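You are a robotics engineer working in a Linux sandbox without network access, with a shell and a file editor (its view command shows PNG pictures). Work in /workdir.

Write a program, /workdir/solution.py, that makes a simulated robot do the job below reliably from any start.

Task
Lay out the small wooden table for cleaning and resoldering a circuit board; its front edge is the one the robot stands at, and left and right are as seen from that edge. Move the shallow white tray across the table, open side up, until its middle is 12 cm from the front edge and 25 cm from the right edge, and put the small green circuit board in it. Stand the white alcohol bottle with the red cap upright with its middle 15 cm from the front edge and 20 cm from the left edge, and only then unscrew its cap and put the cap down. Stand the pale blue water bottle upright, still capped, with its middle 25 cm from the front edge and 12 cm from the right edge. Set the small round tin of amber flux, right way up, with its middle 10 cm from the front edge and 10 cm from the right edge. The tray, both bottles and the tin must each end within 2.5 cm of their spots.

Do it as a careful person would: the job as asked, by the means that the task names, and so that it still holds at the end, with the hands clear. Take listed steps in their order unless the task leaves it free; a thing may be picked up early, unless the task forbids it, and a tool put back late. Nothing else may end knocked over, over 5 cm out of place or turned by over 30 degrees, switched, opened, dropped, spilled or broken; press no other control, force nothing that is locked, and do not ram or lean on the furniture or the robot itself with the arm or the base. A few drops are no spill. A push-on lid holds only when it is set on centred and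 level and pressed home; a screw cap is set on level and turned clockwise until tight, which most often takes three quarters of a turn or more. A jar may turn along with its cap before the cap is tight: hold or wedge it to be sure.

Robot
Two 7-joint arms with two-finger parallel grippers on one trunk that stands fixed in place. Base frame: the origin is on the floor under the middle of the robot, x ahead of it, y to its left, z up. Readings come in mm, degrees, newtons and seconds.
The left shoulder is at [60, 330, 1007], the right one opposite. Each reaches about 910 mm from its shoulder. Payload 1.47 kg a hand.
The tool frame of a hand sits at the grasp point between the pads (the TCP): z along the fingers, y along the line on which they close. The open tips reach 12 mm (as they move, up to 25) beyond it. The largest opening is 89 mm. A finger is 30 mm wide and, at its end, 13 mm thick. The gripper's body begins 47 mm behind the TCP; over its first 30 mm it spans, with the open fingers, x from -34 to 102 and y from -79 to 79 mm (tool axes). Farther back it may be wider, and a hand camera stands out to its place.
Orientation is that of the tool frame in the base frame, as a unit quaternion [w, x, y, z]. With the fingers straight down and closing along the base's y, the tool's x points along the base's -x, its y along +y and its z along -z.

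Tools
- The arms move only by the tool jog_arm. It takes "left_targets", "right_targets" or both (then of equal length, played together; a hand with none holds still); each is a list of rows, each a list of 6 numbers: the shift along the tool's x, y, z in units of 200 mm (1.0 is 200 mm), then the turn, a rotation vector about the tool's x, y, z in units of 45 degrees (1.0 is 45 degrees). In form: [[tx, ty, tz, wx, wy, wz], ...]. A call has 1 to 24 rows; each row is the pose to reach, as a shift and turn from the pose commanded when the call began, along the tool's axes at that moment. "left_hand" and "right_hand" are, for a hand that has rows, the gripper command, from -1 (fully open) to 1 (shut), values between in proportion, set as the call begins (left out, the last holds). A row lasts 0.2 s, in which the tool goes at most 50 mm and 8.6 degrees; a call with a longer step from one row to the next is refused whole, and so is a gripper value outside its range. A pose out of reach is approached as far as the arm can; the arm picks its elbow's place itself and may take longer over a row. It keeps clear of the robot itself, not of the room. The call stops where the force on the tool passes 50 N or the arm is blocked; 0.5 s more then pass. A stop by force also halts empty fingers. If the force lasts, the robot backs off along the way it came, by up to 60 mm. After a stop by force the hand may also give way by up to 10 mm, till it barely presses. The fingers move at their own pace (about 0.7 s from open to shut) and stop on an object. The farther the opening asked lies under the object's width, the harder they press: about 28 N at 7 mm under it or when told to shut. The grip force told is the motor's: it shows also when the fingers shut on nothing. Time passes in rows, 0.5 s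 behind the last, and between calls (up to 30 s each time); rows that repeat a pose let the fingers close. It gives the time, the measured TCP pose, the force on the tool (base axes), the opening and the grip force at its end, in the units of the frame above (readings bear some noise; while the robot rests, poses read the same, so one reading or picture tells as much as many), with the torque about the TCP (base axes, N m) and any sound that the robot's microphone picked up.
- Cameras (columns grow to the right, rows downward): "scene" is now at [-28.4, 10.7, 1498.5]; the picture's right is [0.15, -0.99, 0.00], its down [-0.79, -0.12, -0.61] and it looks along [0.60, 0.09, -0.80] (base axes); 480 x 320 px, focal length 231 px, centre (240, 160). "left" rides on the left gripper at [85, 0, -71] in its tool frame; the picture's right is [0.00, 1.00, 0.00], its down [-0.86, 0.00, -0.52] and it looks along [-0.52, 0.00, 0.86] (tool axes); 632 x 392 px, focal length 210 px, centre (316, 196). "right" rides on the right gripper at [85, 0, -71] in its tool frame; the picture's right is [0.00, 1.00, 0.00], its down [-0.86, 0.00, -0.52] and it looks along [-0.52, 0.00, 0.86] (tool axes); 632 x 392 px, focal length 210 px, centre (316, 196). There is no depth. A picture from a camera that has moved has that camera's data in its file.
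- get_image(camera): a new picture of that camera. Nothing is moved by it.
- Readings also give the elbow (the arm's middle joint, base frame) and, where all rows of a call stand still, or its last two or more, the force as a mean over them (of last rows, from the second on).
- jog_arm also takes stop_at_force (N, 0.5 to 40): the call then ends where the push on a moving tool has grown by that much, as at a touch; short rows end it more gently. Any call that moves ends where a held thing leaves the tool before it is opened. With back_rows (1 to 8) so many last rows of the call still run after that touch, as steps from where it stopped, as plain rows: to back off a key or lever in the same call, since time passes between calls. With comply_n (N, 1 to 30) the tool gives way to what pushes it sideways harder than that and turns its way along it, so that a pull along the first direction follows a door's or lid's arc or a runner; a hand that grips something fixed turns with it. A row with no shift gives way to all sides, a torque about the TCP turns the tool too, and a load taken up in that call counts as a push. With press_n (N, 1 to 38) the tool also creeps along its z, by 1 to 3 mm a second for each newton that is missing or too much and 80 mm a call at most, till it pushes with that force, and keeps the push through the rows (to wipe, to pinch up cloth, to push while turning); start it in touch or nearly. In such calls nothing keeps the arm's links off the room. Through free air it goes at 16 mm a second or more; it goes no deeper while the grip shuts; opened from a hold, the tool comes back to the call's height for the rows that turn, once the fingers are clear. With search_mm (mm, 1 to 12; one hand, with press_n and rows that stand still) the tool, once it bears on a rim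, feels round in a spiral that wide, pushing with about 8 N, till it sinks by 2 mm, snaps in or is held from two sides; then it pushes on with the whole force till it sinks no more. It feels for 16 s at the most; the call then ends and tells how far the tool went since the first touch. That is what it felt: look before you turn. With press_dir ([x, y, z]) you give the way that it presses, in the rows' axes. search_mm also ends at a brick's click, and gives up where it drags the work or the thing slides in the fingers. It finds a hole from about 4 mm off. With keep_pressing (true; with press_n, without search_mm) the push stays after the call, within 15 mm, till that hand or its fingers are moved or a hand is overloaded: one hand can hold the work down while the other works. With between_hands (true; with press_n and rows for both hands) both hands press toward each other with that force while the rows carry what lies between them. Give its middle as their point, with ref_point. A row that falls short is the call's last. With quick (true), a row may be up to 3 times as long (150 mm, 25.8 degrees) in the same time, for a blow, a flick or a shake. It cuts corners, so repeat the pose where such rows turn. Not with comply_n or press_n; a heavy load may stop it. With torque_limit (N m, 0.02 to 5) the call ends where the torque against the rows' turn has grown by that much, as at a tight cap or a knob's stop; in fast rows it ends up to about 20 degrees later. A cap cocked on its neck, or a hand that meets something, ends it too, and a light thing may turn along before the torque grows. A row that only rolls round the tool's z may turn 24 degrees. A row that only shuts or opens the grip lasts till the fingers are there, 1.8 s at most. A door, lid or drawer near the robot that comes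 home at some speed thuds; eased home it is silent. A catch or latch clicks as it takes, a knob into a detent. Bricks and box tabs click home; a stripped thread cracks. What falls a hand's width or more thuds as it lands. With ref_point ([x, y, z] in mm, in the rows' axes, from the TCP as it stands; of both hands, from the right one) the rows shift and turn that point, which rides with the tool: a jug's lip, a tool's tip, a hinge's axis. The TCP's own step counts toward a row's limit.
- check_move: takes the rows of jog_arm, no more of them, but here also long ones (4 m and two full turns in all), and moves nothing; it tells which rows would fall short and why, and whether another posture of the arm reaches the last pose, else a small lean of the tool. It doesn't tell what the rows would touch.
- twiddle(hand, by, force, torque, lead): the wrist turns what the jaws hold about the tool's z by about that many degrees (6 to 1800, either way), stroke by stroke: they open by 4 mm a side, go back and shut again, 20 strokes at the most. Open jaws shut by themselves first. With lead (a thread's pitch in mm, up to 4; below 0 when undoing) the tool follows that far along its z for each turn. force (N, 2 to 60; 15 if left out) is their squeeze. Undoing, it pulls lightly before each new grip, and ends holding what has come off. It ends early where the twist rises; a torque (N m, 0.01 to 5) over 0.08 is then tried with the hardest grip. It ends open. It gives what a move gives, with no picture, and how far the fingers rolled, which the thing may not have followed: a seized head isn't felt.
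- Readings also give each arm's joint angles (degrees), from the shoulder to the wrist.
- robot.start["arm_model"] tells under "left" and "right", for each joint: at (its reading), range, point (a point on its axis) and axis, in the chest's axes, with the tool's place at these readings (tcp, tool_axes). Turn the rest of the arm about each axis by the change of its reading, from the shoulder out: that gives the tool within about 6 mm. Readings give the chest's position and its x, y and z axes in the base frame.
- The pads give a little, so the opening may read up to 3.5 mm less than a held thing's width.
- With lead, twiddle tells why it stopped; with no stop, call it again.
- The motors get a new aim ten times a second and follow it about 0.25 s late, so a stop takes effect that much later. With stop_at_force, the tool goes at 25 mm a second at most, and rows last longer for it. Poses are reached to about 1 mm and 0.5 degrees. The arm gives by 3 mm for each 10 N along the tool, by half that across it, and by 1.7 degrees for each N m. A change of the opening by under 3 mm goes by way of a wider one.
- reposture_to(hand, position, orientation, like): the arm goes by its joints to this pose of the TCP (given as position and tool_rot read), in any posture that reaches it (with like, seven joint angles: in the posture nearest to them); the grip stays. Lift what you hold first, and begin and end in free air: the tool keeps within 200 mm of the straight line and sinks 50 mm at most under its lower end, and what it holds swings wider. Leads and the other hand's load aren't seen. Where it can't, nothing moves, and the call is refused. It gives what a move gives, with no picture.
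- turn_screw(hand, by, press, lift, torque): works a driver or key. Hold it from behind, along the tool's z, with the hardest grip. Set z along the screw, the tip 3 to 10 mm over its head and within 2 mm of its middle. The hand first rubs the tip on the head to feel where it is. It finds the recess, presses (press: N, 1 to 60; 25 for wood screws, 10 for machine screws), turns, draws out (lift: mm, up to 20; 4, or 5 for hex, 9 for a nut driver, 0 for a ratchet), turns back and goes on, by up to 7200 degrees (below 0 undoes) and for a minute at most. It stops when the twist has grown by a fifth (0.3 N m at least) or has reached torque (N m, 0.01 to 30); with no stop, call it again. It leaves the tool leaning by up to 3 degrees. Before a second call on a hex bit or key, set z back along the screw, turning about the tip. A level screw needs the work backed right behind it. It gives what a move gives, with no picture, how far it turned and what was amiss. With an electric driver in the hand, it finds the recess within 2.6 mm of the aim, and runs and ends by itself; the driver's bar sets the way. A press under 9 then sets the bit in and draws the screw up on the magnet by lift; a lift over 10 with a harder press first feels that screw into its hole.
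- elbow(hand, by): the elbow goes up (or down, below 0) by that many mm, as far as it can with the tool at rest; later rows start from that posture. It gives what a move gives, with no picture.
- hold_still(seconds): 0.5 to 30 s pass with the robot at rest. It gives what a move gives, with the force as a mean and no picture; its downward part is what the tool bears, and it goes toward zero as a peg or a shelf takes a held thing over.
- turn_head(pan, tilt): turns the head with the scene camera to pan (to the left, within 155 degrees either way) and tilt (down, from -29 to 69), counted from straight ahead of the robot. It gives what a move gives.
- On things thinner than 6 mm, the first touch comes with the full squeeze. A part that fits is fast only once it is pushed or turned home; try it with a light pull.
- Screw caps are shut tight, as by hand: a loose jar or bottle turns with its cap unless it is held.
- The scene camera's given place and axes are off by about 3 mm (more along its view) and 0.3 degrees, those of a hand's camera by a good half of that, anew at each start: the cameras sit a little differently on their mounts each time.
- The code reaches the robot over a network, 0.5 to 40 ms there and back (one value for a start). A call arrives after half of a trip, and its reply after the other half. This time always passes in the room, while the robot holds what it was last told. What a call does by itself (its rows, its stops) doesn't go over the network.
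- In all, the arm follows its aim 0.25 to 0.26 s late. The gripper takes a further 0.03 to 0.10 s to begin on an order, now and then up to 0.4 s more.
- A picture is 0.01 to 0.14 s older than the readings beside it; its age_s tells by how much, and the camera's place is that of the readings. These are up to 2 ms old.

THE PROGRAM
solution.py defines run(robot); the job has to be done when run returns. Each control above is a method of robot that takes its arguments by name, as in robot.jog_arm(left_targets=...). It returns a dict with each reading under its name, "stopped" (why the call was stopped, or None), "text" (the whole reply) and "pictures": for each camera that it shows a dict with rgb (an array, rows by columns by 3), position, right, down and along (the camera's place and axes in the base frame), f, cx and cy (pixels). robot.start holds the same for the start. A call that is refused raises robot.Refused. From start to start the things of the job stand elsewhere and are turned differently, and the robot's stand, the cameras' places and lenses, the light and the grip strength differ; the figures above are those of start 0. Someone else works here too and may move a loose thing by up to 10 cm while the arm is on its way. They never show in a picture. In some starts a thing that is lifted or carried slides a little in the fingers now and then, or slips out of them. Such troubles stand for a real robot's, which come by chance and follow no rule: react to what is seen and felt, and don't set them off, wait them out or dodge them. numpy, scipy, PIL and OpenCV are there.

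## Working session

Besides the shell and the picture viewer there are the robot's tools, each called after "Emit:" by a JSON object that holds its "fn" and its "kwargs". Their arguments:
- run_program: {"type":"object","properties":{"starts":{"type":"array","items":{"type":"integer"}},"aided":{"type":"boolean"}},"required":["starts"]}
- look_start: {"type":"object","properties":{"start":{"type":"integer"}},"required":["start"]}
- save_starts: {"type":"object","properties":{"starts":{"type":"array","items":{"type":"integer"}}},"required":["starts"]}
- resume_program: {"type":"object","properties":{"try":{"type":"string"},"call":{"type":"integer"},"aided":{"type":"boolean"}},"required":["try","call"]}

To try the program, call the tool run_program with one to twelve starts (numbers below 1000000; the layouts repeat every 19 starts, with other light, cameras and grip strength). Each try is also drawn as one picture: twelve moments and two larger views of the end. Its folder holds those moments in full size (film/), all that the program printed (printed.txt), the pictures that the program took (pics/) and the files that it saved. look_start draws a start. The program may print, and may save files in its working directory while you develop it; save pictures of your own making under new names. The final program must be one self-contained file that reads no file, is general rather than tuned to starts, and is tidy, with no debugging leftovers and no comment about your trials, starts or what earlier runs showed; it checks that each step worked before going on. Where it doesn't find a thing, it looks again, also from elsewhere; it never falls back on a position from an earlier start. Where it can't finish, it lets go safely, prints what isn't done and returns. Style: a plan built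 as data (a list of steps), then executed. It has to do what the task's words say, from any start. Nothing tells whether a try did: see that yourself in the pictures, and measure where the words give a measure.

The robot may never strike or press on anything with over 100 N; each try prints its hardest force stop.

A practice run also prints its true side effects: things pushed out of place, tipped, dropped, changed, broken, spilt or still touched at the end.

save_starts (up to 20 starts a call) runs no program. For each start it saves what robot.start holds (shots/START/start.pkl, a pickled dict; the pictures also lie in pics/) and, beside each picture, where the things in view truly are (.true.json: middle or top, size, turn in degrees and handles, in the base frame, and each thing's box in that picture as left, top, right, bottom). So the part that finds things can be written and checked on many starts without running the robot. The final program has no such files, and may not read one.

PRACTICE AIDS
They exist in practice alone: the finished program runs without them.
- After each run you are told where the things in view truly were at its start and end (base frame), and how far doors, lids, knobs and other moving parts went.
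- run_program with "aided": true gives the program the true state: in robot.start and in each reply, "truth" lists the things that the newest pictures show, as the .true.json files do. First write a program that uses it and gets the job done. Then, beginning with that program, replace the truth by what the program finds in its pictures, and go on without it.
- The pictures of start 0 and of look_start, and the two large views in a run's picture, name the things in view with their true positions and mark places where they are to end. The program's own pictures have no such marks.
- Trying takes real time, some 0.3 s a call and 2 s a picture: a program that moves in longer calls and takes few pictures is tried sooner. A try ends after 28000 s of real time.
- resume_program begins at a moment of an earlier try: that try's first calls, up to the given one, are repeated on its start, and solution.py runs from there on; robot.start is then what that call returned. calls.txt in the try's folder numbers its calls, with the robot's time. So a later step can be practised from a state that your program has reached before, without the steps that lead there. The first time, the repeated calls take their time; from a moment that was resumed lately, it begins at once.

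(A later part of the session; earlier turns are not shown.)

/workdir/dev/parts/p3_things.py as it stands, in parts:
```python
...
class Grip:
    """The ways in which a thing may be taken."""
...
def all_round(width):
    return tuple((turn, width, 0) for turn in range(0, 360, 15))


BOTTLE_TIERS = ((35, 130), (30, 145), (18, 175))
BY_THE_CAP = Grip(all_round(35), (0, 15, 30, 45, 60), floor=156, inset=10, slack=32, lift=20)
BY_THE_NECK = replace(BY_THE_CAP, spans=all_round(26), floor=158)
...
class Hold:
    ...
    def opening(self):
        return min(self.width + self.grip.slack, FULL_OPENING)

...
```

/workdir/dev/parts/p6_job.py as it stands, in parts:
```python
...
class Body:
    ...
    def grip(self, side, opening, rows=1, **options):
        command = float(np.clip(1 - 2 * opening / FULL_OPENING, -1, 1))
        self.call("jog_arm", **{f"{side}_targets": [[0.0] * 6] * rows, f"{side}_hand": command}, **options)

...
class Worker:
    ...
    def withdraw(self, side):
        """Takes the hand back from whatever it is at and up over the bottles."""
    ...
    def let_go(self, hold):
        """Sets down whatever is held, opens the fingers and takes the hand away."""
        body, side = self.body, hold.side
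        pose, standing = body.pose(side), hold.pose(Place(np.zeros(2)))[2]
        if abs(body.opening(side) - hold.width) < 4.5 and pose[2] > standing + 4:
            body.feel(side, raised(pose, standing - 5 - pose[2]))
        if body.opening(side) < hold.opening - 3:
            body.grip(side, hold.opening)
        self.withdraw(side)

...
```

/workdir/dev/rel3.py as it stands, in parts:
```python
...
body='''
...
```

```bash
cd /workdir; sort -k5,5n runs/028_start32/res.txt
```

```text
154.0 12 104 z 153.0 rel 104.2 w 34.2 d 0 0  393
154.0 12 87 z 153.2 rel 87.1 w 34.6 d 0 0  15
154.0 12 100 z 153.5 rel 100.2 w 34.1 d 0 0  280
154.0 12 95 z 153.9 rel 94.9 w 34.7 d 0 0  148
154.5 12 104 z 154.0 rel 104.2 w 34.3 d 0 0  398
155.0 12 100 z 154.0 rel 99.9 w 34.2 d 0 0  287
154.5 12 87 z 154.5 rel 86.6 w 34.8 d 0 0  20
155.0 12 104 z 154.7 rel 103.7 w 34.3 d 0 0  402
155.5 12 95 z 155.0 rel 95.4 w 34.9 d 0 0  163
154.5 12 95 z 155.1 rel 94.9 w 34.9 d 0 0  153
155.0 12 95 z 155.1 rel 94.9 w 34.9 d 0 0  158
154.5 12 100 z 155.2 rel 99.9 w 34.6 d 0 0  284
155.0 12 87 z 155.3 rel 86.6 w 34.9 d 0 0  24
155.5 12 100 z 155.3 rel 100.4 w 34.5 d 0 0  291
155.5 12 87 z 155.3 rel 87.1 w 34.5 d 0 0  28
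156.0 12 87 z 155.5 rel 87.1 w 34.8 d 0 0  32
155.5 12 104 z 155.8 rel 104.2 w 34.5 d 0 0  407
156.0 12 104 z 155.9 rel 103.7 w 34.7 d 0 0  411
156.0 12 95 z 156.3 rel 94.9 w 34.8 d 0 0  167
156.0 12 100 z 156.5 rel 99.9 w 34.4 d 0 0  295
156.5 12 100 z 156.5 rel 99.9 w 34.1 d -2 0  299
157.0 12 100 z 156.5 rel 99.9 w 34.3 d 0 0  302
156.5 12 87 z 156.8 rel 87.1 w 34.6 d 0 0  36
156.5 12 104 z 156.9 rel 104.2 w 34.5 d -9 1 STUCK 414
157.0 12 87 z 156.9 rel 86.6 w 34.9 d -10 2 STUCK 41
156.5 12 95 z 157.0 rel 94.9 w 34.7 d 9 1 STUCK 172
157.5 12 104 z 157.0 rel 104.0 w 34.3 d -2 0  434
157.5 12 87 z 157.1 rel 86.8 w 34.9 d 9 1 STUCK 51
157.0 12 104 z 157.3 rel 104.0 w 34.4 d 9 1 STUCK 424
157.0 12 95 z 157.3 rel 94.9 w 34.6 d 0 0  183
157.5 12 95 z 157.4 rel 95.4 w 34.6 d 0 0  187
158.0 12 95 z 157.4 rel 94.9 w 34.6 d 0 0  192
158.0 12 87 z 157.6 rel 87.0 w 34.9 d 0 0  61
157.5 12 100 z 157.9 rel 100.4 w 34.3 d 0 0  306
158.0 12 100 z 158.0 rel 99.9 w 34.5 d 0 0  310
158.5 12 100 z 158.0 rel 99.9 w 34.6 d 0 0  314
158.0 12 104 z 158.1 rel 104.0 w 34.2 d 0 0  438
158.5 12 95 z 158.5 rel 94.9 w 34.9 d 0 0  197
158.5 12 87 z 158.7 rel 86.1 w 34.7 d -1 0  65
159.0 12 87 z 158.9 rel 87.1 w 34.7 d 0 0  69
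159.0 12 100 z 159.1 rel 99.9 w 34.4 d 0 0  317
158.5 12 104 z 159.2 rel 104.0 w 34.3 d 0 0  442
159.5 12 95 z 159.5 rel 94.9 w 34.6 d 0 0  207
159.0 12 104 z 159.7 rel 104.0 w 34.5 d 0 0  446
159.0 12 95 z 159.7 rel 94.9 w 34.7 d -1 0  202
159.5 12 104 z 159.7 rel 104.0 w 34.5 d 0 0  451
160.0 12 87 z 159.7 rel 87.0 w 34.7 d 0 0  78
160.5 12 87 z 159.7 rel 87.0 w 34.7 d 0 0  82
159.5 12 100 z 159.8 rel 99.9 w 34.2 d 0 0  322
159.5 12 87 z 159.8 rel 87.0 w 34.9 d 0 0  73
160.5 12 100 z 159.8 rel 99.9 w 34.6 d 0 0  330
160.5 12 95 z 159.8 rel 94.9 w 34.6 d 0 0  217
160.0 12 100 z 159.9 rel 100.4 w 34.3 d 0 0  326
160.5 12 104 z 159.9 rel 104.0 w 34.6 d 0 0  459
160.0 12 104 z 160.0 rel 104.1 w 34.5 d 0 0  455
160.0 12 95 z 160.8 rel 95.4 w 34.7 d 0 0  212
161.0 12 95 z 160.9 rel 94.9 w 34.7 d 0 0  221
161.5 12 100 z 161.0 rel 99.9 w 34.6 d -1 0  339
161.5 12 104 z 161.0 rel 104.0 w 34.1 d 0 0  468
161.5 12 87 z 161.1 rel 87.1 w 35.0 d -1 0  93
161.0 12 100 z 161.2 rel 99.9 w 34.7 d 0 0  335
161.0 12 104 z 161.2 rel 104.0 w 34.1 d 0 0  464
161.5 12 95 z 161.3 rel 94.9 w 34.9 d 0 0  226
162.0 12 87 z 161.9 rel 86.5 w 34.8 d 0 0  97
162.0 12 95 z 161.9 rel 95.2 w 34.8 d 0 0  231
161.0 12 87 z 162.0 rel 87.0 w 35.1 d 0 0  87
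162.0 12 100 z 162.0 rel 99.9 w 34.4 d 0 0  343
163.0 12 95 z 162.6 rel 94.8 w 34.8 d 0 0  241
162.5 12 104 z 162.8 rel 104.0 w 34.7 d 0 0  477
163.0 12 104 z 162.8 rel 104.0 w 34.8 d 0 0  481
162.5 12 87 z 163.0 rel 87.4 w 35.0 d 0 0  102
162.5 12 95 z 163.0 rel 95.4 w 34.9 d 0 0  237
163.0 12 100 z 163.0 rel 99.9 w 34.2 d 0 0  353
163.0 12 87 z 163.0 rel 86.9 w 34.9 d 0 0  106
162.0 12 104 z 163.1 rel 104.0 w 34.9 d 0 0  473
163.5 12 87 z 163.2 rel 86.9 w 34.8 d 0 0  111
162.5 12 100 z 163.3 rel 100.4 w 34.4 d 0 0  348
163.5 12 95 z 163.7 rel 94.8 w 34.7 d 0 0  246
164.0 12 95 z 163.7 rel 95.4 w 34.9 d 0 0  250
163.5 12 104 z 163.8 rel 104.0 w 34.8 d 0 0  485
164.0 12 104 z 163.9 rel 104.0 w 34.9 d 0 0  489
164.5 12 87 z 164.1 rel 87.2 w 34.9 d 0 0  121
164.0 12 87 z 164.3 rel 86.9 w 34.6 d 0 0  116
163.5 12 100 z 164.4 rel 99.9 w 34.5 d 0 0  358
164.0 12 100 z 164.6 rel 99.9 w 34.5 d 0 0  362
164.5 12 100 z 164.7 rel 99.9 w 34.4 d 0 0  367
164.5 12 104 z 164.7 rel 104.0 w 34.5 d 0 0  494
165.0 12 100 z 164.8 rel 100.3 w 34.6 d 0 0  371
165.5 12 87 z 164.8 rel 87.3 w 34.7 d 0 0  130
165.0 12 104 z 164.9 rel 104.5 w 34.8 d 0 0  499
166.0 12 104 z 165.0 rel 104.5 w 35.1 d 0 0  510
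164.5 12 95 z 165.1 rel 94.8 w 35.0 d 0 0  255
165.0 12 95 z 165.2 rel 94.8 w 34.9 d 0 0  259
165.5 12 95 z 165.2 rel 95.4 w 34.8 d 1 0  263
165.5 12 100 z 165.7 rel 99.8 w 34.3 d 0 0  376
166.5 12 100 z 165.7 rel 99.9 w 34.6 d 0 0  385
165.0 12 87 z 165.9 rel 86.8 w 34.6 d 0 0  126
166.0 12 87 z 165.9 rel 86.8 w 34.9 d 0 0  135
166.5 12 87 z 166.0 rel 86.8 w 34.6 d 0 0  139
165.5 12 104 z 166.1 rel 104.5 w 34.9 d 0 0  504
166.5 12 95 z 166.1 rel 95.2 w 34.9 d 0 0  271
166.0 12 95 z 166.4 rel 94.8 w 34.7 d 0 0  267
167.0 12 87 z 166.9 rel 87.3 w 34.9 d 0 0  144
167.0 12 104 z 167.1 rel 104.0 w 35.1 d 0 0  517
166.5 12 104 z 167.2 rel 103.5 w 34.8 d 0 0  514
166.0 12 100 z 167.3 rel 100.3 w 34.4 d 0 0  381
167.0 12 95 z 167.6 rel 94.7 w 34.8 d 0 0  275
167.0 12 100 z 167.9 rel 99.9 w 34.4 d 0 0  390
```

```bash
cd /workdir; python3 - <<'E'
import re
p='dev/parts/p3_things.py'; s=open(p).read()
s=s.replace('''BY_THE_CAP = Grip(all_round(35), (0, 15, 30, 45, 60), floor=156, inset=10, slack=32, lift=20)''',
'''# The fingertips stay above a cap's lower rim, which could otherwise catch on a pad as they open.
BY_THE_CAP = Grip(all_round(35), (0, 15, 30, 45, 60), floor=161, inset=10, slack=32, lift=20)''')
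open(p,'w').write(s)
p='dev/parts/p6_job.py'; s=open(p).read()
s=s.replace('''        if body.opening(side) < hold.opening - 3:
            body.grip(side, hold.opening)
        self.withdraw(side)''','''        opening = min(hold.opening, hold.width + 20)
        if body.opening(side) < opening - 3:
            body.grip(side, opening)
        self.withdraw(side)''')
open(p,'w').write(s)
E
for d in runs/015_*; do echo == $d; grep -v -E "^\s+[0-9]+\.[0-9] |^   look" $d/printed.txt | cut -c1-150; done
```

```text
== runs/015_start22
TRANSFER tray right turn180 w75 lean0 shift0 [390. 120.   0.  45.] cpu 15.5
TRANSFER board right turn270 w60 lean15 shift0 [ 389.9  120.3    3.  -179.7] cpu 19.6
TRANSFER alcohol bottle left turn345 w35 lean0 shift0 [200. 150.   0.  45.] cpu 24.3
UNSCREW alcohol bottle right turn60 w69 lean85 shift0 left turn270 w35 lean0 shift0 cpu 27.8
TRANSFER water bottle right turn15 w35 lean45 shift0 [520. 250.   0.  45.] cpu 34.1
TRANSFER tin right turn60 w50 lean15 shift0 [540. 100.   0.  45.] cpu 39.2
SURVEY dict_keys(['tray', 'board', 'tin', 'alcohol bottle', 'water bottle', 'cap']) cpu 43.0
the table is laid out
== runs/015_start26
TRANSFER tray right turn180 w75 lean0 shift30 [390.  120.    0.   44.9] cpu 16.8
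set the tray on its spot: there is no room to take the tray
SURVEY {'tray'} cpu 18.6
TRANSFER tray right turn0 w75 lean15 shift-30 [390.  120.    0.   44.9] cpu 22.0
SET_ASIDE alcohol bottle [444.5 -95.3] [ 628.7 -149.1] cpu 26.3
TRANSFER alcohol bottle right turn30 w35 lean0 shift0 [220.  200.    0.   44.9] cpu 26.8
put the board in the tray: the right arm was stopped in row 3 (right hand): the held thing left the tool; the commanded pose is now the measured one
SURVEY {'tray'} cpu 28.7
TRANSFER board right turn90 w60 lean-15 shift0 [390.  119.    3.  179.8] cpu 31.1
put the board in the tray: the right arm was stopped in row 17 (right hand): the held thing left the tool; the commanded pose is now the measured one
SURVEY {'tray'} cpu 33.5
TRANSFER board right turn90 w60 lean15 shift0 [390.2 118.8   3.  179.8] cpu 35.5
put the board in the tray: the board slipped out of the fingers
SURVEY {'tray'} cpu 37.7
TRANSFER board right turn90 w60 lean15 shift0 [390.7 119.    3.  179.7] cpu 39.4
TRANSFER alcohol bottle right turn30 w35 lean0 shift0 [200.  150.    0.   44.9] cpu 43.8
UNSCREW alcohol bottle right turn60 w69 lean85 shift0 left turn255 w35 lean0 shift0 cpu 47.2
TRANSFER water bottle right turn15 w35 lean45 shift0 [520.  250.    0.   44.9] cpu 54.4
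TRANSFER tin right turn30 w50 lean15 shift0 [540.  100.    0.   44.9] cpu 59.5
set the tin on its spot: the tin slipped out of the fingers
SURVEY {'tray'} cpu 62.4
TRANSFER tin right turn30 w50 lean15 shift0 [540.  100.    0.   44.9] cpu 65.2
SURVEY dict_keys(['tray', 'board', 'tin', 'alcohol bottle', 'water bottle', 'cap']) cpu 69.3
the table is laid out
== runs/015_start27
TRANSFER tray left turn180 w75 lean15 shift0 [390.  120.    0.   44.9] cpu 15.1
TRANSFER board right turn270 w60 lean15 shift0 [389.7 118.4   3.  179.6] cpu 19.4
TRANSFER alcohol bottle left turn345 w35 lean0 shift0 [200.  150.    0.   44.9] cpu 23.9
UNSCREW alcohol bottle right turn90 w69 lean85 shift0 left turn255 w35 lean0 shift0 cpu 27.5
TRANSFER water bottle right turn15 w35 lean60 shift0 [520.  250.    0.   44.9] cpu 32.5
set the water bottle on its spot: the right arm was stopped in row 6 (right hand): the held thing left the tool; the commanded pose is now the measure
SURVEY {'tray'} cpu 34.9
TRANSFER water bottle right turn15 w35 lean45 shift0 [520.  250.    0.   44.9] cpu 36.6
TRANSFER tin right turn60 w50 lean0 shift0 [540.  100.    0.   44.9] cpu 41.3
SURVEY dict_keys(['tray', 'board', 'tin', 'alcohol bottle', 'water bottle', 'cap']) cpu 45.1
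the table is laid out
== runs/015_start28
TRANSFER tray left turn180 w75 lean0 shift0 [390. 120.   0.  45.] cpu 14.7
set the tray on its spot: the fingers did not get the tray
SURVEY {'tray'} cpu 17.0
TRANSFER tray left turn180 w75 lean15 shift0 [390. 120.   0.  45.] cpu 20.5
TRANSFER board right turn0 w42 lean15 shift0 [393.5 119.3   3.  175.5] cpu 24.5
TRANSFER alcohol bottle left turn0 w35 lean0 shift0 [200. 150.   0.  45.] cpu 29.8
UNSCREW alcohol bottle right turn90 w69 lean85 shift0 left turn270 w35 lean0 shift0 cpu 33.2
TRANSFER water bottle left turn345 w35 lean45 shift0 [520. 250.   0.  45.] cpu 38.7
TRANSFER tin right turn345 w50 lean15 shift0 [540. 100.   0.  45.] cpu 44.7
SURVEY dict_keys(['tray', 'board', 'tin', 'alcohol bottle', 'water bottle', 'cap']) cpu 48.4
the table is laid out
== runs/015_start29
TRANSFER tray left turn180 w75 lean0 shift0 [390.  120.    0.   45.1] cpu 15.6
set the tray on its spot: the fingers met something on their way to the tray
SURVEY {'tray'} cpu 18.2
TRANSFER tray right turn180 w75 lean0 shift0 [390.  120.    0.   45.1] cpu 21.0
TRANSFER board right turn270 w60 lean15 shift0 [ 390.2  120.9    3.  -179.9] cpu 26.4
TRANSFER alcohol bottle left turn345 w35 lean0 shift0 [200.  150.    0.   45.1] cpu 30.8
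UNSCREW alcohol bottle right turn90 w69 lean85 shift0 left turn255 w35 lean0 shift0 cpu 33.9
TRANSFER water bottle right turn30 w35 lean45 shift0 [520.  250.    0.   45.1] cpu 39.8
TRANSFER tin right turn60 w50 lean0 shift0 [540.  100.    0.   45.1] cpu 45.2
SURVEY dict_keys(['tray', 'board', 'tin', 'alcohol bottle', 'water bottle', 'cap']) cpu 49.1
the table is laid out
== runs/015_start30
TRANSFER tray right turn180 w75 lean0 shift0 [390.  120.    0.   44.7] cpu 15.3
TRANSFER board right turn270 w60 lean15 shift0 [ 390.4  121.6    3.  -179.9] cpu 20.0
TRANSFER alcohol bottle left turn345 w35 lean0 shift0 [200.  150.    0.   44.7] cpu 24.3
TRANSFER alcohol bottle right turn45 w35 lean0 shift0 [200.  150.    0.   44.7] cpu 28.4
UNSCREW alcohol bottle right turn90 w69 lean85 shift0 left turn255 w35 lean0 shift0 cpu 31.9
TRANSFER water bottle right turn15 w35 lean60 shift0 [520.  250.    0.   44.7] cpu 37.2
   !! reposture_to right reposture_to was refused: it found no way there; nothing moved
TRANSFER tin right turn30 w50 lean0 shift0 [540.  100.    0.   44.7] cpu 42.6
SURVEY dict_keys(['tray', 'board', 'tin', 'alcohol bottle', 'water bottle', 'cap']) cpu 46.3
the table is laid out
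== runs/015_start32
TRANSFER tray left turn180 w75 lean15 shift0 [390. 120.   0.  45.] cpu 17.3
TRANSFER board right turn90 w60 lean15 shift0 [ 390.6  121.5    3.  -179.8] cpu 22.5
put the board in the tray: the right arm was stopped in row 8 (right hand): the held thing left the tool; the commanded pose is now the measured one
SURVEY {'tray'} cpu 25.1
TRANSFER board right turn90 w60 lean15 shift0 [ 391.1  122.7    3.  -180. ] cpu 27.2
TRANSFER alcohol bottle left turn345 w35 lean0 shift0 [200. 150.   0.  45.] cpu 31.3
SURVEY {'alcohol bottle'} cpu 34.3
set the alcohol bottle on its spot: not everything is to be seen
SURVEY {'alcohol bottle'} cpu 40.6
set the alcohol bottle on its spot: not everything is to be seen
TRANSFER water bottle right turn30 w35 lean30 shift0 [520. 250.   0.  45.] cpu 47.6
TRANSFER tin right turn75 w50 lean0 shift0 [540. 100.   0.  45.] cpu 52.3
set the tin on its spot: the right arm was stopped in row 9 (right hand): the held thing left the tool; the commanded pose is now the measured one
SURVEY {'tray'} cpu 54.4
TRANSFER tin right turn60 w50 lean0 shift0 [540. 100.   0.  45.] cpu 55.9
SURVEY dict_keys(['tray', 'board', 'tin', 'alcohol bottle', 'water bottle', 'cap']) cpu 59.3
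not done: set the alcohol bottle on its spot
not done: unscrew the cap of the alcohol bottle and put it down
== runs/015_start33
TRANSFER tray right turn180 w75 lean0 shift0 [390.  120.    0.   44.8] cpu 17.0
TRANSFER board right turn270 w60 lean15 shift0 [391.1 120.5   3.  179.8] cpu 21.9
put the board in the tray: the fingers did not get the board
SURVEY {'tray'} cpu 24.4
TRANSFER board right turn270 w60 lean25 shift0 [392.5 120.2   3.  179.8] cpu 27.7
put the board in the tray: the right arm was stopped in row 3 (right hand): the held thing left the tool; the commanded pose is now the measured one
SURVEY {'tray'} cpu 30.0
TRANSFER board right turn270 w60 lean25 shift0 [ 396.7  119.2    3.  -180. ] cpu 32.9
TRANSFER alcohol bottle left turn345 w35 lean0 shift0 [200.  150.    0.   44.8] cpu 37.6
UNSCREW alcohol bottle right turn90 w69 lean85 shift0 left turn255 w35 lean0 shift0 cpu 40.4
TRANSFER water bottle right turn30 w35 lean45 shift0 [520.  250.    0.   44.8] cpu 45.8
TRANSFER tin right turn60 w50 lean0 shift0 [540.  100.    0.   44.8] cpu 49.6
set the tin on its spot: the right arm was stopped in row 9 (right hand): the held thing left the tool; the commanded pose is now the measured one
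SURVEY {'tray'} cpu 51.6
TRANSFER tin right turn60 w50 lean0 shift0 [540.  100.    0.   44.8] cpu 54.0
SURVEY dict_keys(['tray', 'board', 'tin', 'alcohol bottle', 'water bottle', 'cap']) cpu 57.5
the table is laid out
== runs/015_start34
TRANSFER tray right turn180 w75 lean0 shift0 [390. 120.   0.  90.] cpu 25.4
TRANSFER board right turn270 w60 lean-15 shift0 [ 391.3  120.8    3.  -180. ] cpu 33.0
TRANSFER alcohol bottle right turn15 w35 lean0 shift0 [200. 150.   0.  90.] cpu 37.4
UNSCREW alcohol bottle left turn270 w69 lean85 shift0 right turn300 w35 lean0 shift0 cpu 41.2
TRANSFER water bottle right turn315 w35 lean30 shift0 [520. 250.   0.  90.] cpu 46.3
TRANSFER tin right turn15 w50 lean0 shift0 [540. 100.   0.  90.] cpu 54.9
SURVEY dict_keys(['tray', 'board', 'tin', 'alcohol bottle', 'water bottle', 'cap']) cpu 59.4
the table is laid out
== runs/015_start36
TRANSFER tray right turn180 w75 lean0 shift0 [390.  120.    0.   44.7] cpu 14.9
TRANSFER board right turn270 w60 lean15 shift0 [ 390.3  119.9    3.  -179.7] cpu 19.6
TRANSFER alcohol bottle left turn330 w35 lean0 shift0 [200.  150.    0.   44.7] cpu 23.7
UNSCREW alcohol bottle right turn60 w69 lean85 shift0 left turn255 w35 lean0 shift0 cpu 27.3
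TRANSFER water bottle right turn15 w35 lean60 shift0 [520.  250.    0.   44.7] cpu 33.8
TRANSFER tin right turn30 w50 lean15 shift0 [540.  100.    0.   44.7] cpu 39.3
SURVEY dict_keys(['tray', 'board', 'tin', 'alcohol bottle', 'water bottle', 'cap']) cpu 43.0
the table is laid out
== runs/015_start37
TRANSFER tray left turn180 w75 lean15 shift0 [390. 120.   0.  45.] cpu 13.8
TRANSFER board left turn180 w42 lean-15 shift0 [392.4 121.7   3.  179.6] cpu 18.2
TRANSFER alcohol bottle left turn345 w35 lean0 shift0 [200. 150.   0.  45.] cpu 22.2
UNSCREW alcohol bottle right turn60 w69 lean85 shift0 left turn270 w35 lean0 shift0 cpu 25.6
TRANSFER water bottle left turn345 w35 lean60 shift0 [520. 250.   0.  45.] cpu 32.1
TRANSFER tin right turn60 w50 lean15 shift0 [540. 100.   0.  45.] cpu 37.3
SURVEY dict_keys(['tray', 'board', 'tin', 'alcohol bottle', 'water bottle', 'cap']) cpu 41.0
the table is laid out
== runs/015_start38
TRANSFER tray right turn180 w75 lean0 shift0 [390. 120.   0.  45.] cpu 16.9
TRANSFER board right turn270 w60 lean15 shift0 [ 392.3  118.2    3.  -179.3] cpu 22.6
TRANSFER alcohol bottle left turn345 w35 lean0 shift0 [200. 150.   0.  45.] cpu 27.3
UNSCREW alcohol bottle right turn90 w69 lean85 shift0 left turn255 w35 lean0 shift0 cpu 30.9
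TRANSFER water bottle right turn15 w35 lean45 shift0 [520. 250.   0.  45.] cpu 36.3
TRANSFER tin right turn345 w50 lean15 shift0 [540. 100.   0.  45.] cpu 42.3
set the tin on its spot: there is no room to take the tin
SURVEY {'tray'} cpu 43.4
TRANSFER tin right turn0 w50 lean45 shift0 [540. 100.   0.  45.] cpu 48.5
SURVEY dict_keys(['tray', 'board', 'tin', 'alcohol bottle', 'water bottle', 'cap']) cpu 52.3
the table is laid out
```

```bash
cd /workdir; sed -n 1,32p runs/015_start28/printed.txt | cut -c1-210; echo ======; sed -n 1,30p runs/015_start29/printed.txt | cut -c1-210; echo =====; grep -A18 -m1 "TRANSFER board" runs/015_start33/printed.txt | cut -c1-210
```

```text
     9.1 reposture L [-195.7  333.6  399.9   35.6   35. ] J[-54, -43, -2, 131, 31, 78, -68] w88.7 g0.1 F[0.2, -0.3, -0.3] dq=1.9 
    12.8 reposture R [299.2 135.  380.2  81.9  34.8] J[22, -1, 15, 104, 0, 42, 0] w88.9 g0.1 F[0.3, -1.4, 0.4] dq=15.0 
TRANSFER tray left turn180 w75 lean0 shift0 [390. 120.   0.  45.] cpu 14.7
    22.8 reposture R [ 510.  -311.   399.7   72.1   35. ] J[-37, -44, -2, 131, 31, 78, -68] w88.9 g0.1 F[0.3, 0.5, 0.0] dq=2.0 
    25.3 reposture L [224.3 116.6 221.6   0.3   0. ] J[17, 3, 15, 111, -1, 66, -12] w88.7 g0.1 F[-0.7, 0.7, -0.2] dq=15.0 
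    26.1 jog_arm   L [224.  117.2 221.8   0.3   0.1] J[17, 3, 15, 111, -1, 66, -12] w88.7 g0.0 F[-0.1, -0.3, -0.2] {'left_hand': -1.0} 
    28.5 jog_arm   L [224.  115.2  82.8  -0.2  -0.3] J[18, 13, 15, 123, -5, 45, -10] w88.7 g0.1 F[0.0, 0.2, 0.6]  
    30.7 jog_arm   L [222.8 116.4  44.3   0.3   0.1] J[18, 18, 14, 125, -6, 38, -8] w88.7 g0.1 F[0.7, 0.6, 0.1]  
    32.1 jog_arm   L [222.1 116.4  22.4   0.3   0.1] J[19, 20, 13, 125, -8, 35, -7] w88.7 g0.0 F[-0.2, 0.0, -0.5] {'stop_at_force': 3} 
    33.2 jog_arm   L [222.4 117.2  22.3   0.3   0.1] J[18, 20, 13, 125, -8, 35, -7] w62.5 g0.0 F[-0.4, 0.8, 0.0] {'left_hand': -0.42} 
    34.2 jog_arm   L [222.4 117.2  22.3   0.3   0.1] J[18, 20, 13, 125, -8, 35, -7] w88.7 g0.0 F[0.6, 0.6, 0.3] {'left_hand': -1.0} 
    36.4 jog_arm   L [221.2 114.5 224.    0.4   0. ] J[17, 2, 16, 112, -1, 66, -12] w88.7 g0.1 F[-0.7, 1.2, -0.7]  
set the tray on its spot: the fingers did not get the tray
SURVEY {'tray'} cpu 17.0
    38.5 reposture L [-197.5  331.2  400.    35.5   35. ] J[-54, -43, -2, 131, 31, 78, -68] w88.7 g0.1 F[-0.9, -0.4, -0.1] dq=1.9 
    41.4 reposture R [300.2 132.9 379.8  81.8  35. ] J[30, -2, 6, 105, 0, 42, 0] w88.9 g0.0 F[-0.2, -0.6, 0.3] dq=6.6 
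TRANSFER tray left turn180 w75 lean15 shift0 [390. 120.   0.  45.] cpu 20.5
    48.0 reposture R [ 510.5 -310.2  399.9   72.1   34.8] J[-37, -43, -2, 131, 31, 78, -68] w88.9 g0.0 F[-0.4, 0.9, -0.4] dq=2.0 
    50.1 reposture L [220.  215.3 222.7  -4.4  14.9] J[9, -1, 9, 120, 10, 49, -37] w88.7 g0.1 F[-0.7, 0.0, -1.1] dq=5.8 
    50.8 jog_arm   L [220.  216.  223.5  -4.3  14.9] J[9, -1, 9, 119, 10, 49, -37] w88.7 g0.1 F[-0.2, 0.1, 0.0] {'left_hand': -1.0} 
    53.2 jog_arm   L [219.4 215.   83.1  -4.6  15.2] J[15, 12, 5, 129, 15, 27, -43] w88.7 g0.0 F[0.5, -0.8, 0.0]  
    55.5 jog_arm   L [229.8 215.1  48.3  -4.6  15.1] J[15, 17, 6, 128, 16, 22, -44] w88.7 g0.0 F[0.0, -0.4, -0.8]  
    56.9 jog_arm   L [234.2 214.6  25.5  -4.5  14.7] J[16, 21, 5, 127, 15, 19, -43] w88.7 g0.2 F[-0.2, -0.4, 0.8] {'stop_at_force': 3} 
    58.0 jog_arm   L [234.  213.8  25.9  -4.5  14.7] J[16, 21, 5, 127, 15, 19, -43] w75.2 g27.6 F[-0.6, -0.8, 1.3] {'left_hand': -0.42} 
    59.2 jog_arm   L [232.6 212.5  48.7  -4.6  15. ] J[15, 18, 6, 128, 15, 22, -43] w75.2 g27.4 F[0.5, -0.1, 0.1]  
    61.5 jog_arm   L [391.5 118.8  50.5  -4.4  15. ] J[32, 36, 2, 98, 5, 32, -20] w75.2 g28.2 F[-0.2, 1.2, -0.5]  
    64.0 jog_arm   L [392.9 119.6  25.8  -4.6  15.1] J[32, 39, 3, 97, 5, 29, -20] w75.2 g27.5 F[0.2, 1.2, 0.4] {'stop_at_force': 3} stopped in row 2 (left hand): the force on the tool changed by as much as was 
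    65.0 jog_arm   L [392.9 119.6  25.7  -4.4  15. ] J[32, 39, 3, 97, 5, 29, -20] w88.9 g0.0 F[0.4, 0.2, 0.3] {'left_hand': -1.0} 
    67.0 jog_arm   L [376.5 122.8 226.2  -4.4  15.1] J[30, 21, 3, 90, 4, 54, -18] w88.9 g0.0 F[0.6, 0.2, -1.4]  
TRANSFER board right turn0 w42 lean15 shift0 [393.5 119.3   3.  175.5] cpu 24.5
    70.8 reposture L [-196.9  331.5  399.6   35.6   34.9] J[-55, -43, -2, 131, 31, 78, -68] w88.9 g0.0 F[-0.2, -0.6, -0.1] dq=1.8 
    73.3 reposture R [201.4  15.8 232.6  72.3  15.1] J[49, -9, 0, 127, -7, 48, 26] w88.9 g0.0 F[0.3, -0.9, -0.8] dq=2.4 
======
     8.0 reposture L [-211.6  376.9  399.9   29.7   35. ] J[-50, -43, -1, 131, 32, 79, -69] w88.8 g0.0 F[-0.3, 0.7, -0.9] dq=0.2 
    11.5 reposture R [296.9 176.6 380.2  77.5  35.1] J[34, -2, -1, 105, 0, 42, 0] w88.5 g0.1 F[-0.8, -0.3, 0.4] dq=1.6 
TRANSFER tray left turn180 w75 lean0 shift0 [390.  120.    0.   45.1] cpu 15.6
    22.7 reposture R [ 474.5 -284.3  399.6   67.6   35.1] J[-40, -44, -3, 132, 30, 77, -67] w88.5 g0.1 F[0.0, 0.4, -0.1] dq=3.5 
    25.7 reposture L [195.2 237.6 221.1  -0.3   0. ] J[24, 10, 0, 102, 0, 68, -21] w88.8 g0.1 F[0.0, -0.5, 0.2] dq=0.3 
    27.1 jog_arm   L [196.2 236.4 221.3  -0.4   0.1] J[25, 10, 0, 102, 0, 68, -21] w88.8 g0.0 F[-0.2, -0.5, -0.4] {'left_hand': -1.0} 
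    29.5 jog_arm   L [199.1 234.   83.   -0.3   0. ] J[24, 20, 1, 113, 0, 47, -20] w88.8 g0.1 F[0.4, -0.8, 0.5]  
    31.9 jog_arm   L [200.6 233.2  45.5   0.6  -0.1] J[24, 24, 1, 114, 0, 42, -19] w88.8 g0.1 F[0.5, 0.6, -0.7]  
    33.5 jog_arm   L [201.5 233.5  28.2   0.2  -0.1] J[24, 26, 1, 114, -1, 40, -19] w88.8 g0.1 F[0.2, 1.2, 0.4] {'stop_at_force': 3} stopped in row 2 (left hand): the force on the tool changed by as much as was
    35.6 jog_arm   L [200.8 234.3 219.7   0.2  -0.1] J[24, 11, 2, 101, 0, 68, -19] w88.8 g0.0 F[-0.5, -0.4, 0.0]  
set the tray on its spot: the fingers met something on their way to the tray
SURVEY {'tray'} cpu 18.2
    37.8 reposture L [-212.9  372.3  400.2   30.    35.2] J[-50, -43, -1, 131, 32, 79, -69] w88.8 g0.1 F[0.5, -0.5, 0.2] dq=0.4 
    39.9 reposture R [297.1 174.9 379.8  77.7  34.7] J[26, -1, 6, 104, 0, 42, 0] w88.5 g0.0 F[-0.2, 1.2, 0.2] dq=6.3 
TRANSFER tray right turn180 w75 lean0 shift0 [390.  120.    0.   45.1] cpu 21.0
    45.0 reposture R [257.4 193.3 221.4  -0.9   0.1] J[37, 28, -1, 76, 0, 76, 83] w88.5 g0.0 F[-0.8, -0.4, 0.7] dq=0.6 
    45.7 jog_arm   R [257.6 193.2 221.3  -0.8   0.1] J[37, 28, -1, 76, 0, 76, 82] w88.5 g0.1 F[0.4, 0.6, 0.2] {'right_hand': -1.0} 
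    48.0 jog_arm   R [258.2 191.5  82.6  -0.8  -0.2] J[37, 34, 0, 91, 1, 55, 82] w88.5 g0.2 F[-0.3, 0.7, 0.5]  
    50.3 jog_arm   R [258.2 189.7  45.3  -0.8   0.2] J[37, 37, -1, 92, 0, 51, 82] w88.5 g0.2 F[-0.1, -0.1, 0.3]  
    51.8 jog_arm   R [255.8 190.7  21.2  -0.4  -0.1] J[37, 39, 0, 93, 0, 48, 82] w88.5 g0.1 F[0.1, 0.9, -0.7] {'stop_at_force': 3} 
    52.9 jog_arm   R [256.  190.8  21.4  -0.4  -0.1] J[37, 39, 0, 93, 0, 48, 82] w74.7 g27.9 F[0.4, -0.5, 0.9] {'right_hand': -0.42} 
    54.0 jog_arm   R [256.8 190.5  48.5  -0.4  -0.1] J[37, 37, 0, 92, 0, 51, 82] w74.7 g27.8 F[0.2, 0.6, -0.7]  
    55.9 jog_arm   R [387.9 120.1  46.3  -0.4   0.2] J[25, 31, -3, 103, 2, 46, 67] w74.7 g28.0 F[-0.3, 1.0, -0.3]  
    58.3 jog_arm   R [388.  120.1  21.7  -0.4   0. ] J[25, 34, -3, 102, 2, 44, 67] w74.7 g27.8 F[-0.5, 0.8, 1.1] {'stop_at_force': 3} stopped in row 2 (right hand): the force on the tool changed by as much as w
    59.2 jog_arm   R [389.7 119.9  21.6  -0.4   0. ] J[25, 34, -3, 102, 2, 44, 67] w88.7 g0.1 F[-0.1, -0.2, 0.0] {'right_hand': -1.0} 
    61.3 jog_arm   R [387.  119.4 222.8  -0.4   0.1] J[25, 20, -3, 89, 1, 71, 68] w88.7 g0.1 F[-0.1, -0.4, 0.9]  
TRANSFER board right turn270 w60 lean15 shift0 [ 390.2  120.9    3.  -179.9] cpu 26.4
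    66.0 reposture R [227.7   6.6 229.4  93.5  15. ] J[34, -20, 1, 138, 5, 48, -15] w88.7 g0.2 F[-1.0, -0.1, -0.1] dq=0.8 
    66.9 jog_arm   R [227.7   6.4 229.4  93.5  15. ] J[34, -20, 1, 138, 5, 48, -15] w70.8 g0.1 F[-0.4, -0.4, -0.4] {'right_hand': -0.6} 
    69.4 jog_arm   R [224.9  11.2  81.7  93.   15. ] J[35, -3, 2, 149, 9, 19, -18] w70.8 g0.0 F[0.3, -0.5, -0.4]  
=====
TRANSFER board right turn270 w60 lean15 shift0 [391.1 120.5   3.  179.8] cpu 21.9
    45.5 reposture R [274.3  52.9 229.3  36.2  14.9] J[39, -7, -3, 125, -14, 53, 52] w88.9 g0.2 F[0.4, 0.1, -0.2] dq=0.7 
    46.4 jog_arm   R [274.1  53.5 229.6  36.2  14.9] J[39, -7, -3, 124, -14, 53, 52] w70.7 g0.1 F[0.7, 0.1, 0.2] {'right_hand': -0.6} 
    48.8 jog_arm   R [275.3  53.7  81.7  35.6  15.2] J[37, 6, -3, 135, -22, 29, 61] w70.7 g0.0 F[0.1, 0.1, -0.3]  
    51.3 jog_arm   R [280.1  61.1  45.3  35.8  15. ] J[37, 13, -4, 134, -24, 23, 63] w70.7 g0.0 F[0.4, -0.4, 0.1]  
    53.2 jog_arm   R [285.3  64.8  21.9  35.8  15. ] J[37, 17, -5, 134, -25, 20, 64] w71.0 g0.3 F[0.0, 0.0, 0.5] {'stop_at_force': 3} stopped in row 2 (right hand): the force on the tool changed by as much as w
    54.3 jog_arm   R [285.1  64.5  21.7  35.5  15. ] J[37, 17, -5, 134, -26, 20, 65] w71.0 g1.3 F[0.0, -0.6, 4.8] {'press_n': 4} 
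    56.2 jog_arm   R [285.6  63.7  24.9  35.5  15.1] J[37, 17, -5, 134, -25, 20, 65] w57.4 g0.7 F[-1.0, -0.6, 5.8] {'right_hand': -0.28, 'press_n': 4} 
    57.6 jog_arm   R [285.5  63.2  24.8  35.6  15. ] J[37, 16, -5, 134, -25, 20, 65] w70.8 g0.1 F[-0.4, -0.6, -0.1] {'right_hand': -0.6} 
    59.7 jog_arm   R [270.8  56.3 228.5  35.6  15. ] J[37, -7, 0, 124, -14, 53, 53] w70.8 g0.1 F[0.3, 0.7, 0.0]  
put the board in the tray: the fingers did not get the board
SURVEY {'tray'} cpu 24.4
    61.5 reposture R [297.5 175.8 380.2  77.5  34.8] J[37, -1, -4, 104, 0, 42, 0] w70.8 g0.1 F[0.5, -0.6, 0.3] dq=4.1 
TRANSFER board right turn270 w60 lean25 shift0 [392.5 120.2   3.  179.8] cpu 27.7
    66.9 reposture R [249.9 105.5 230.3  34.7  25.2] J[39, -1, 3, 120, -27, 48, 68] w70.8 g0.0 F[-0.3, -0.1, -0.9] dq=12.5 
    67.6 jog_arm   R [250.2 105.7 230.4  34.7  25.2] J[39, -1, 3, 120, -27, 48, 68] w70.8 g0.0 F[-0.5, -0.2, 0.5] {'right_hand': -0.6} 
    70.3 jog_arm   R [247.7 106.1  80.8  34.6  24.8] J[39, 13, 1, 128, -42, 29, 86] w70.8 g0.1 F[0.3, 0.1, 1.0]  
    72.5 jog_arm   R [259.6 114.1  43.6  33.3  25.2] J[40, 20, -2, 126, -47, 25, 91] w70.8 g0.1 F[-0.1, 0.1, 0.9]  
    74.2 jog_arm   R [271.2 120.   23.2  33.3  25.1] J[39, 24, -3, 124, -50, 23, 93] w70.8 g0.0 F[-0.1, -0.3, 1.1] {'stop_at_force': 3} stopped in row 2 (right hand): the force on the tool changed by as much as
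```

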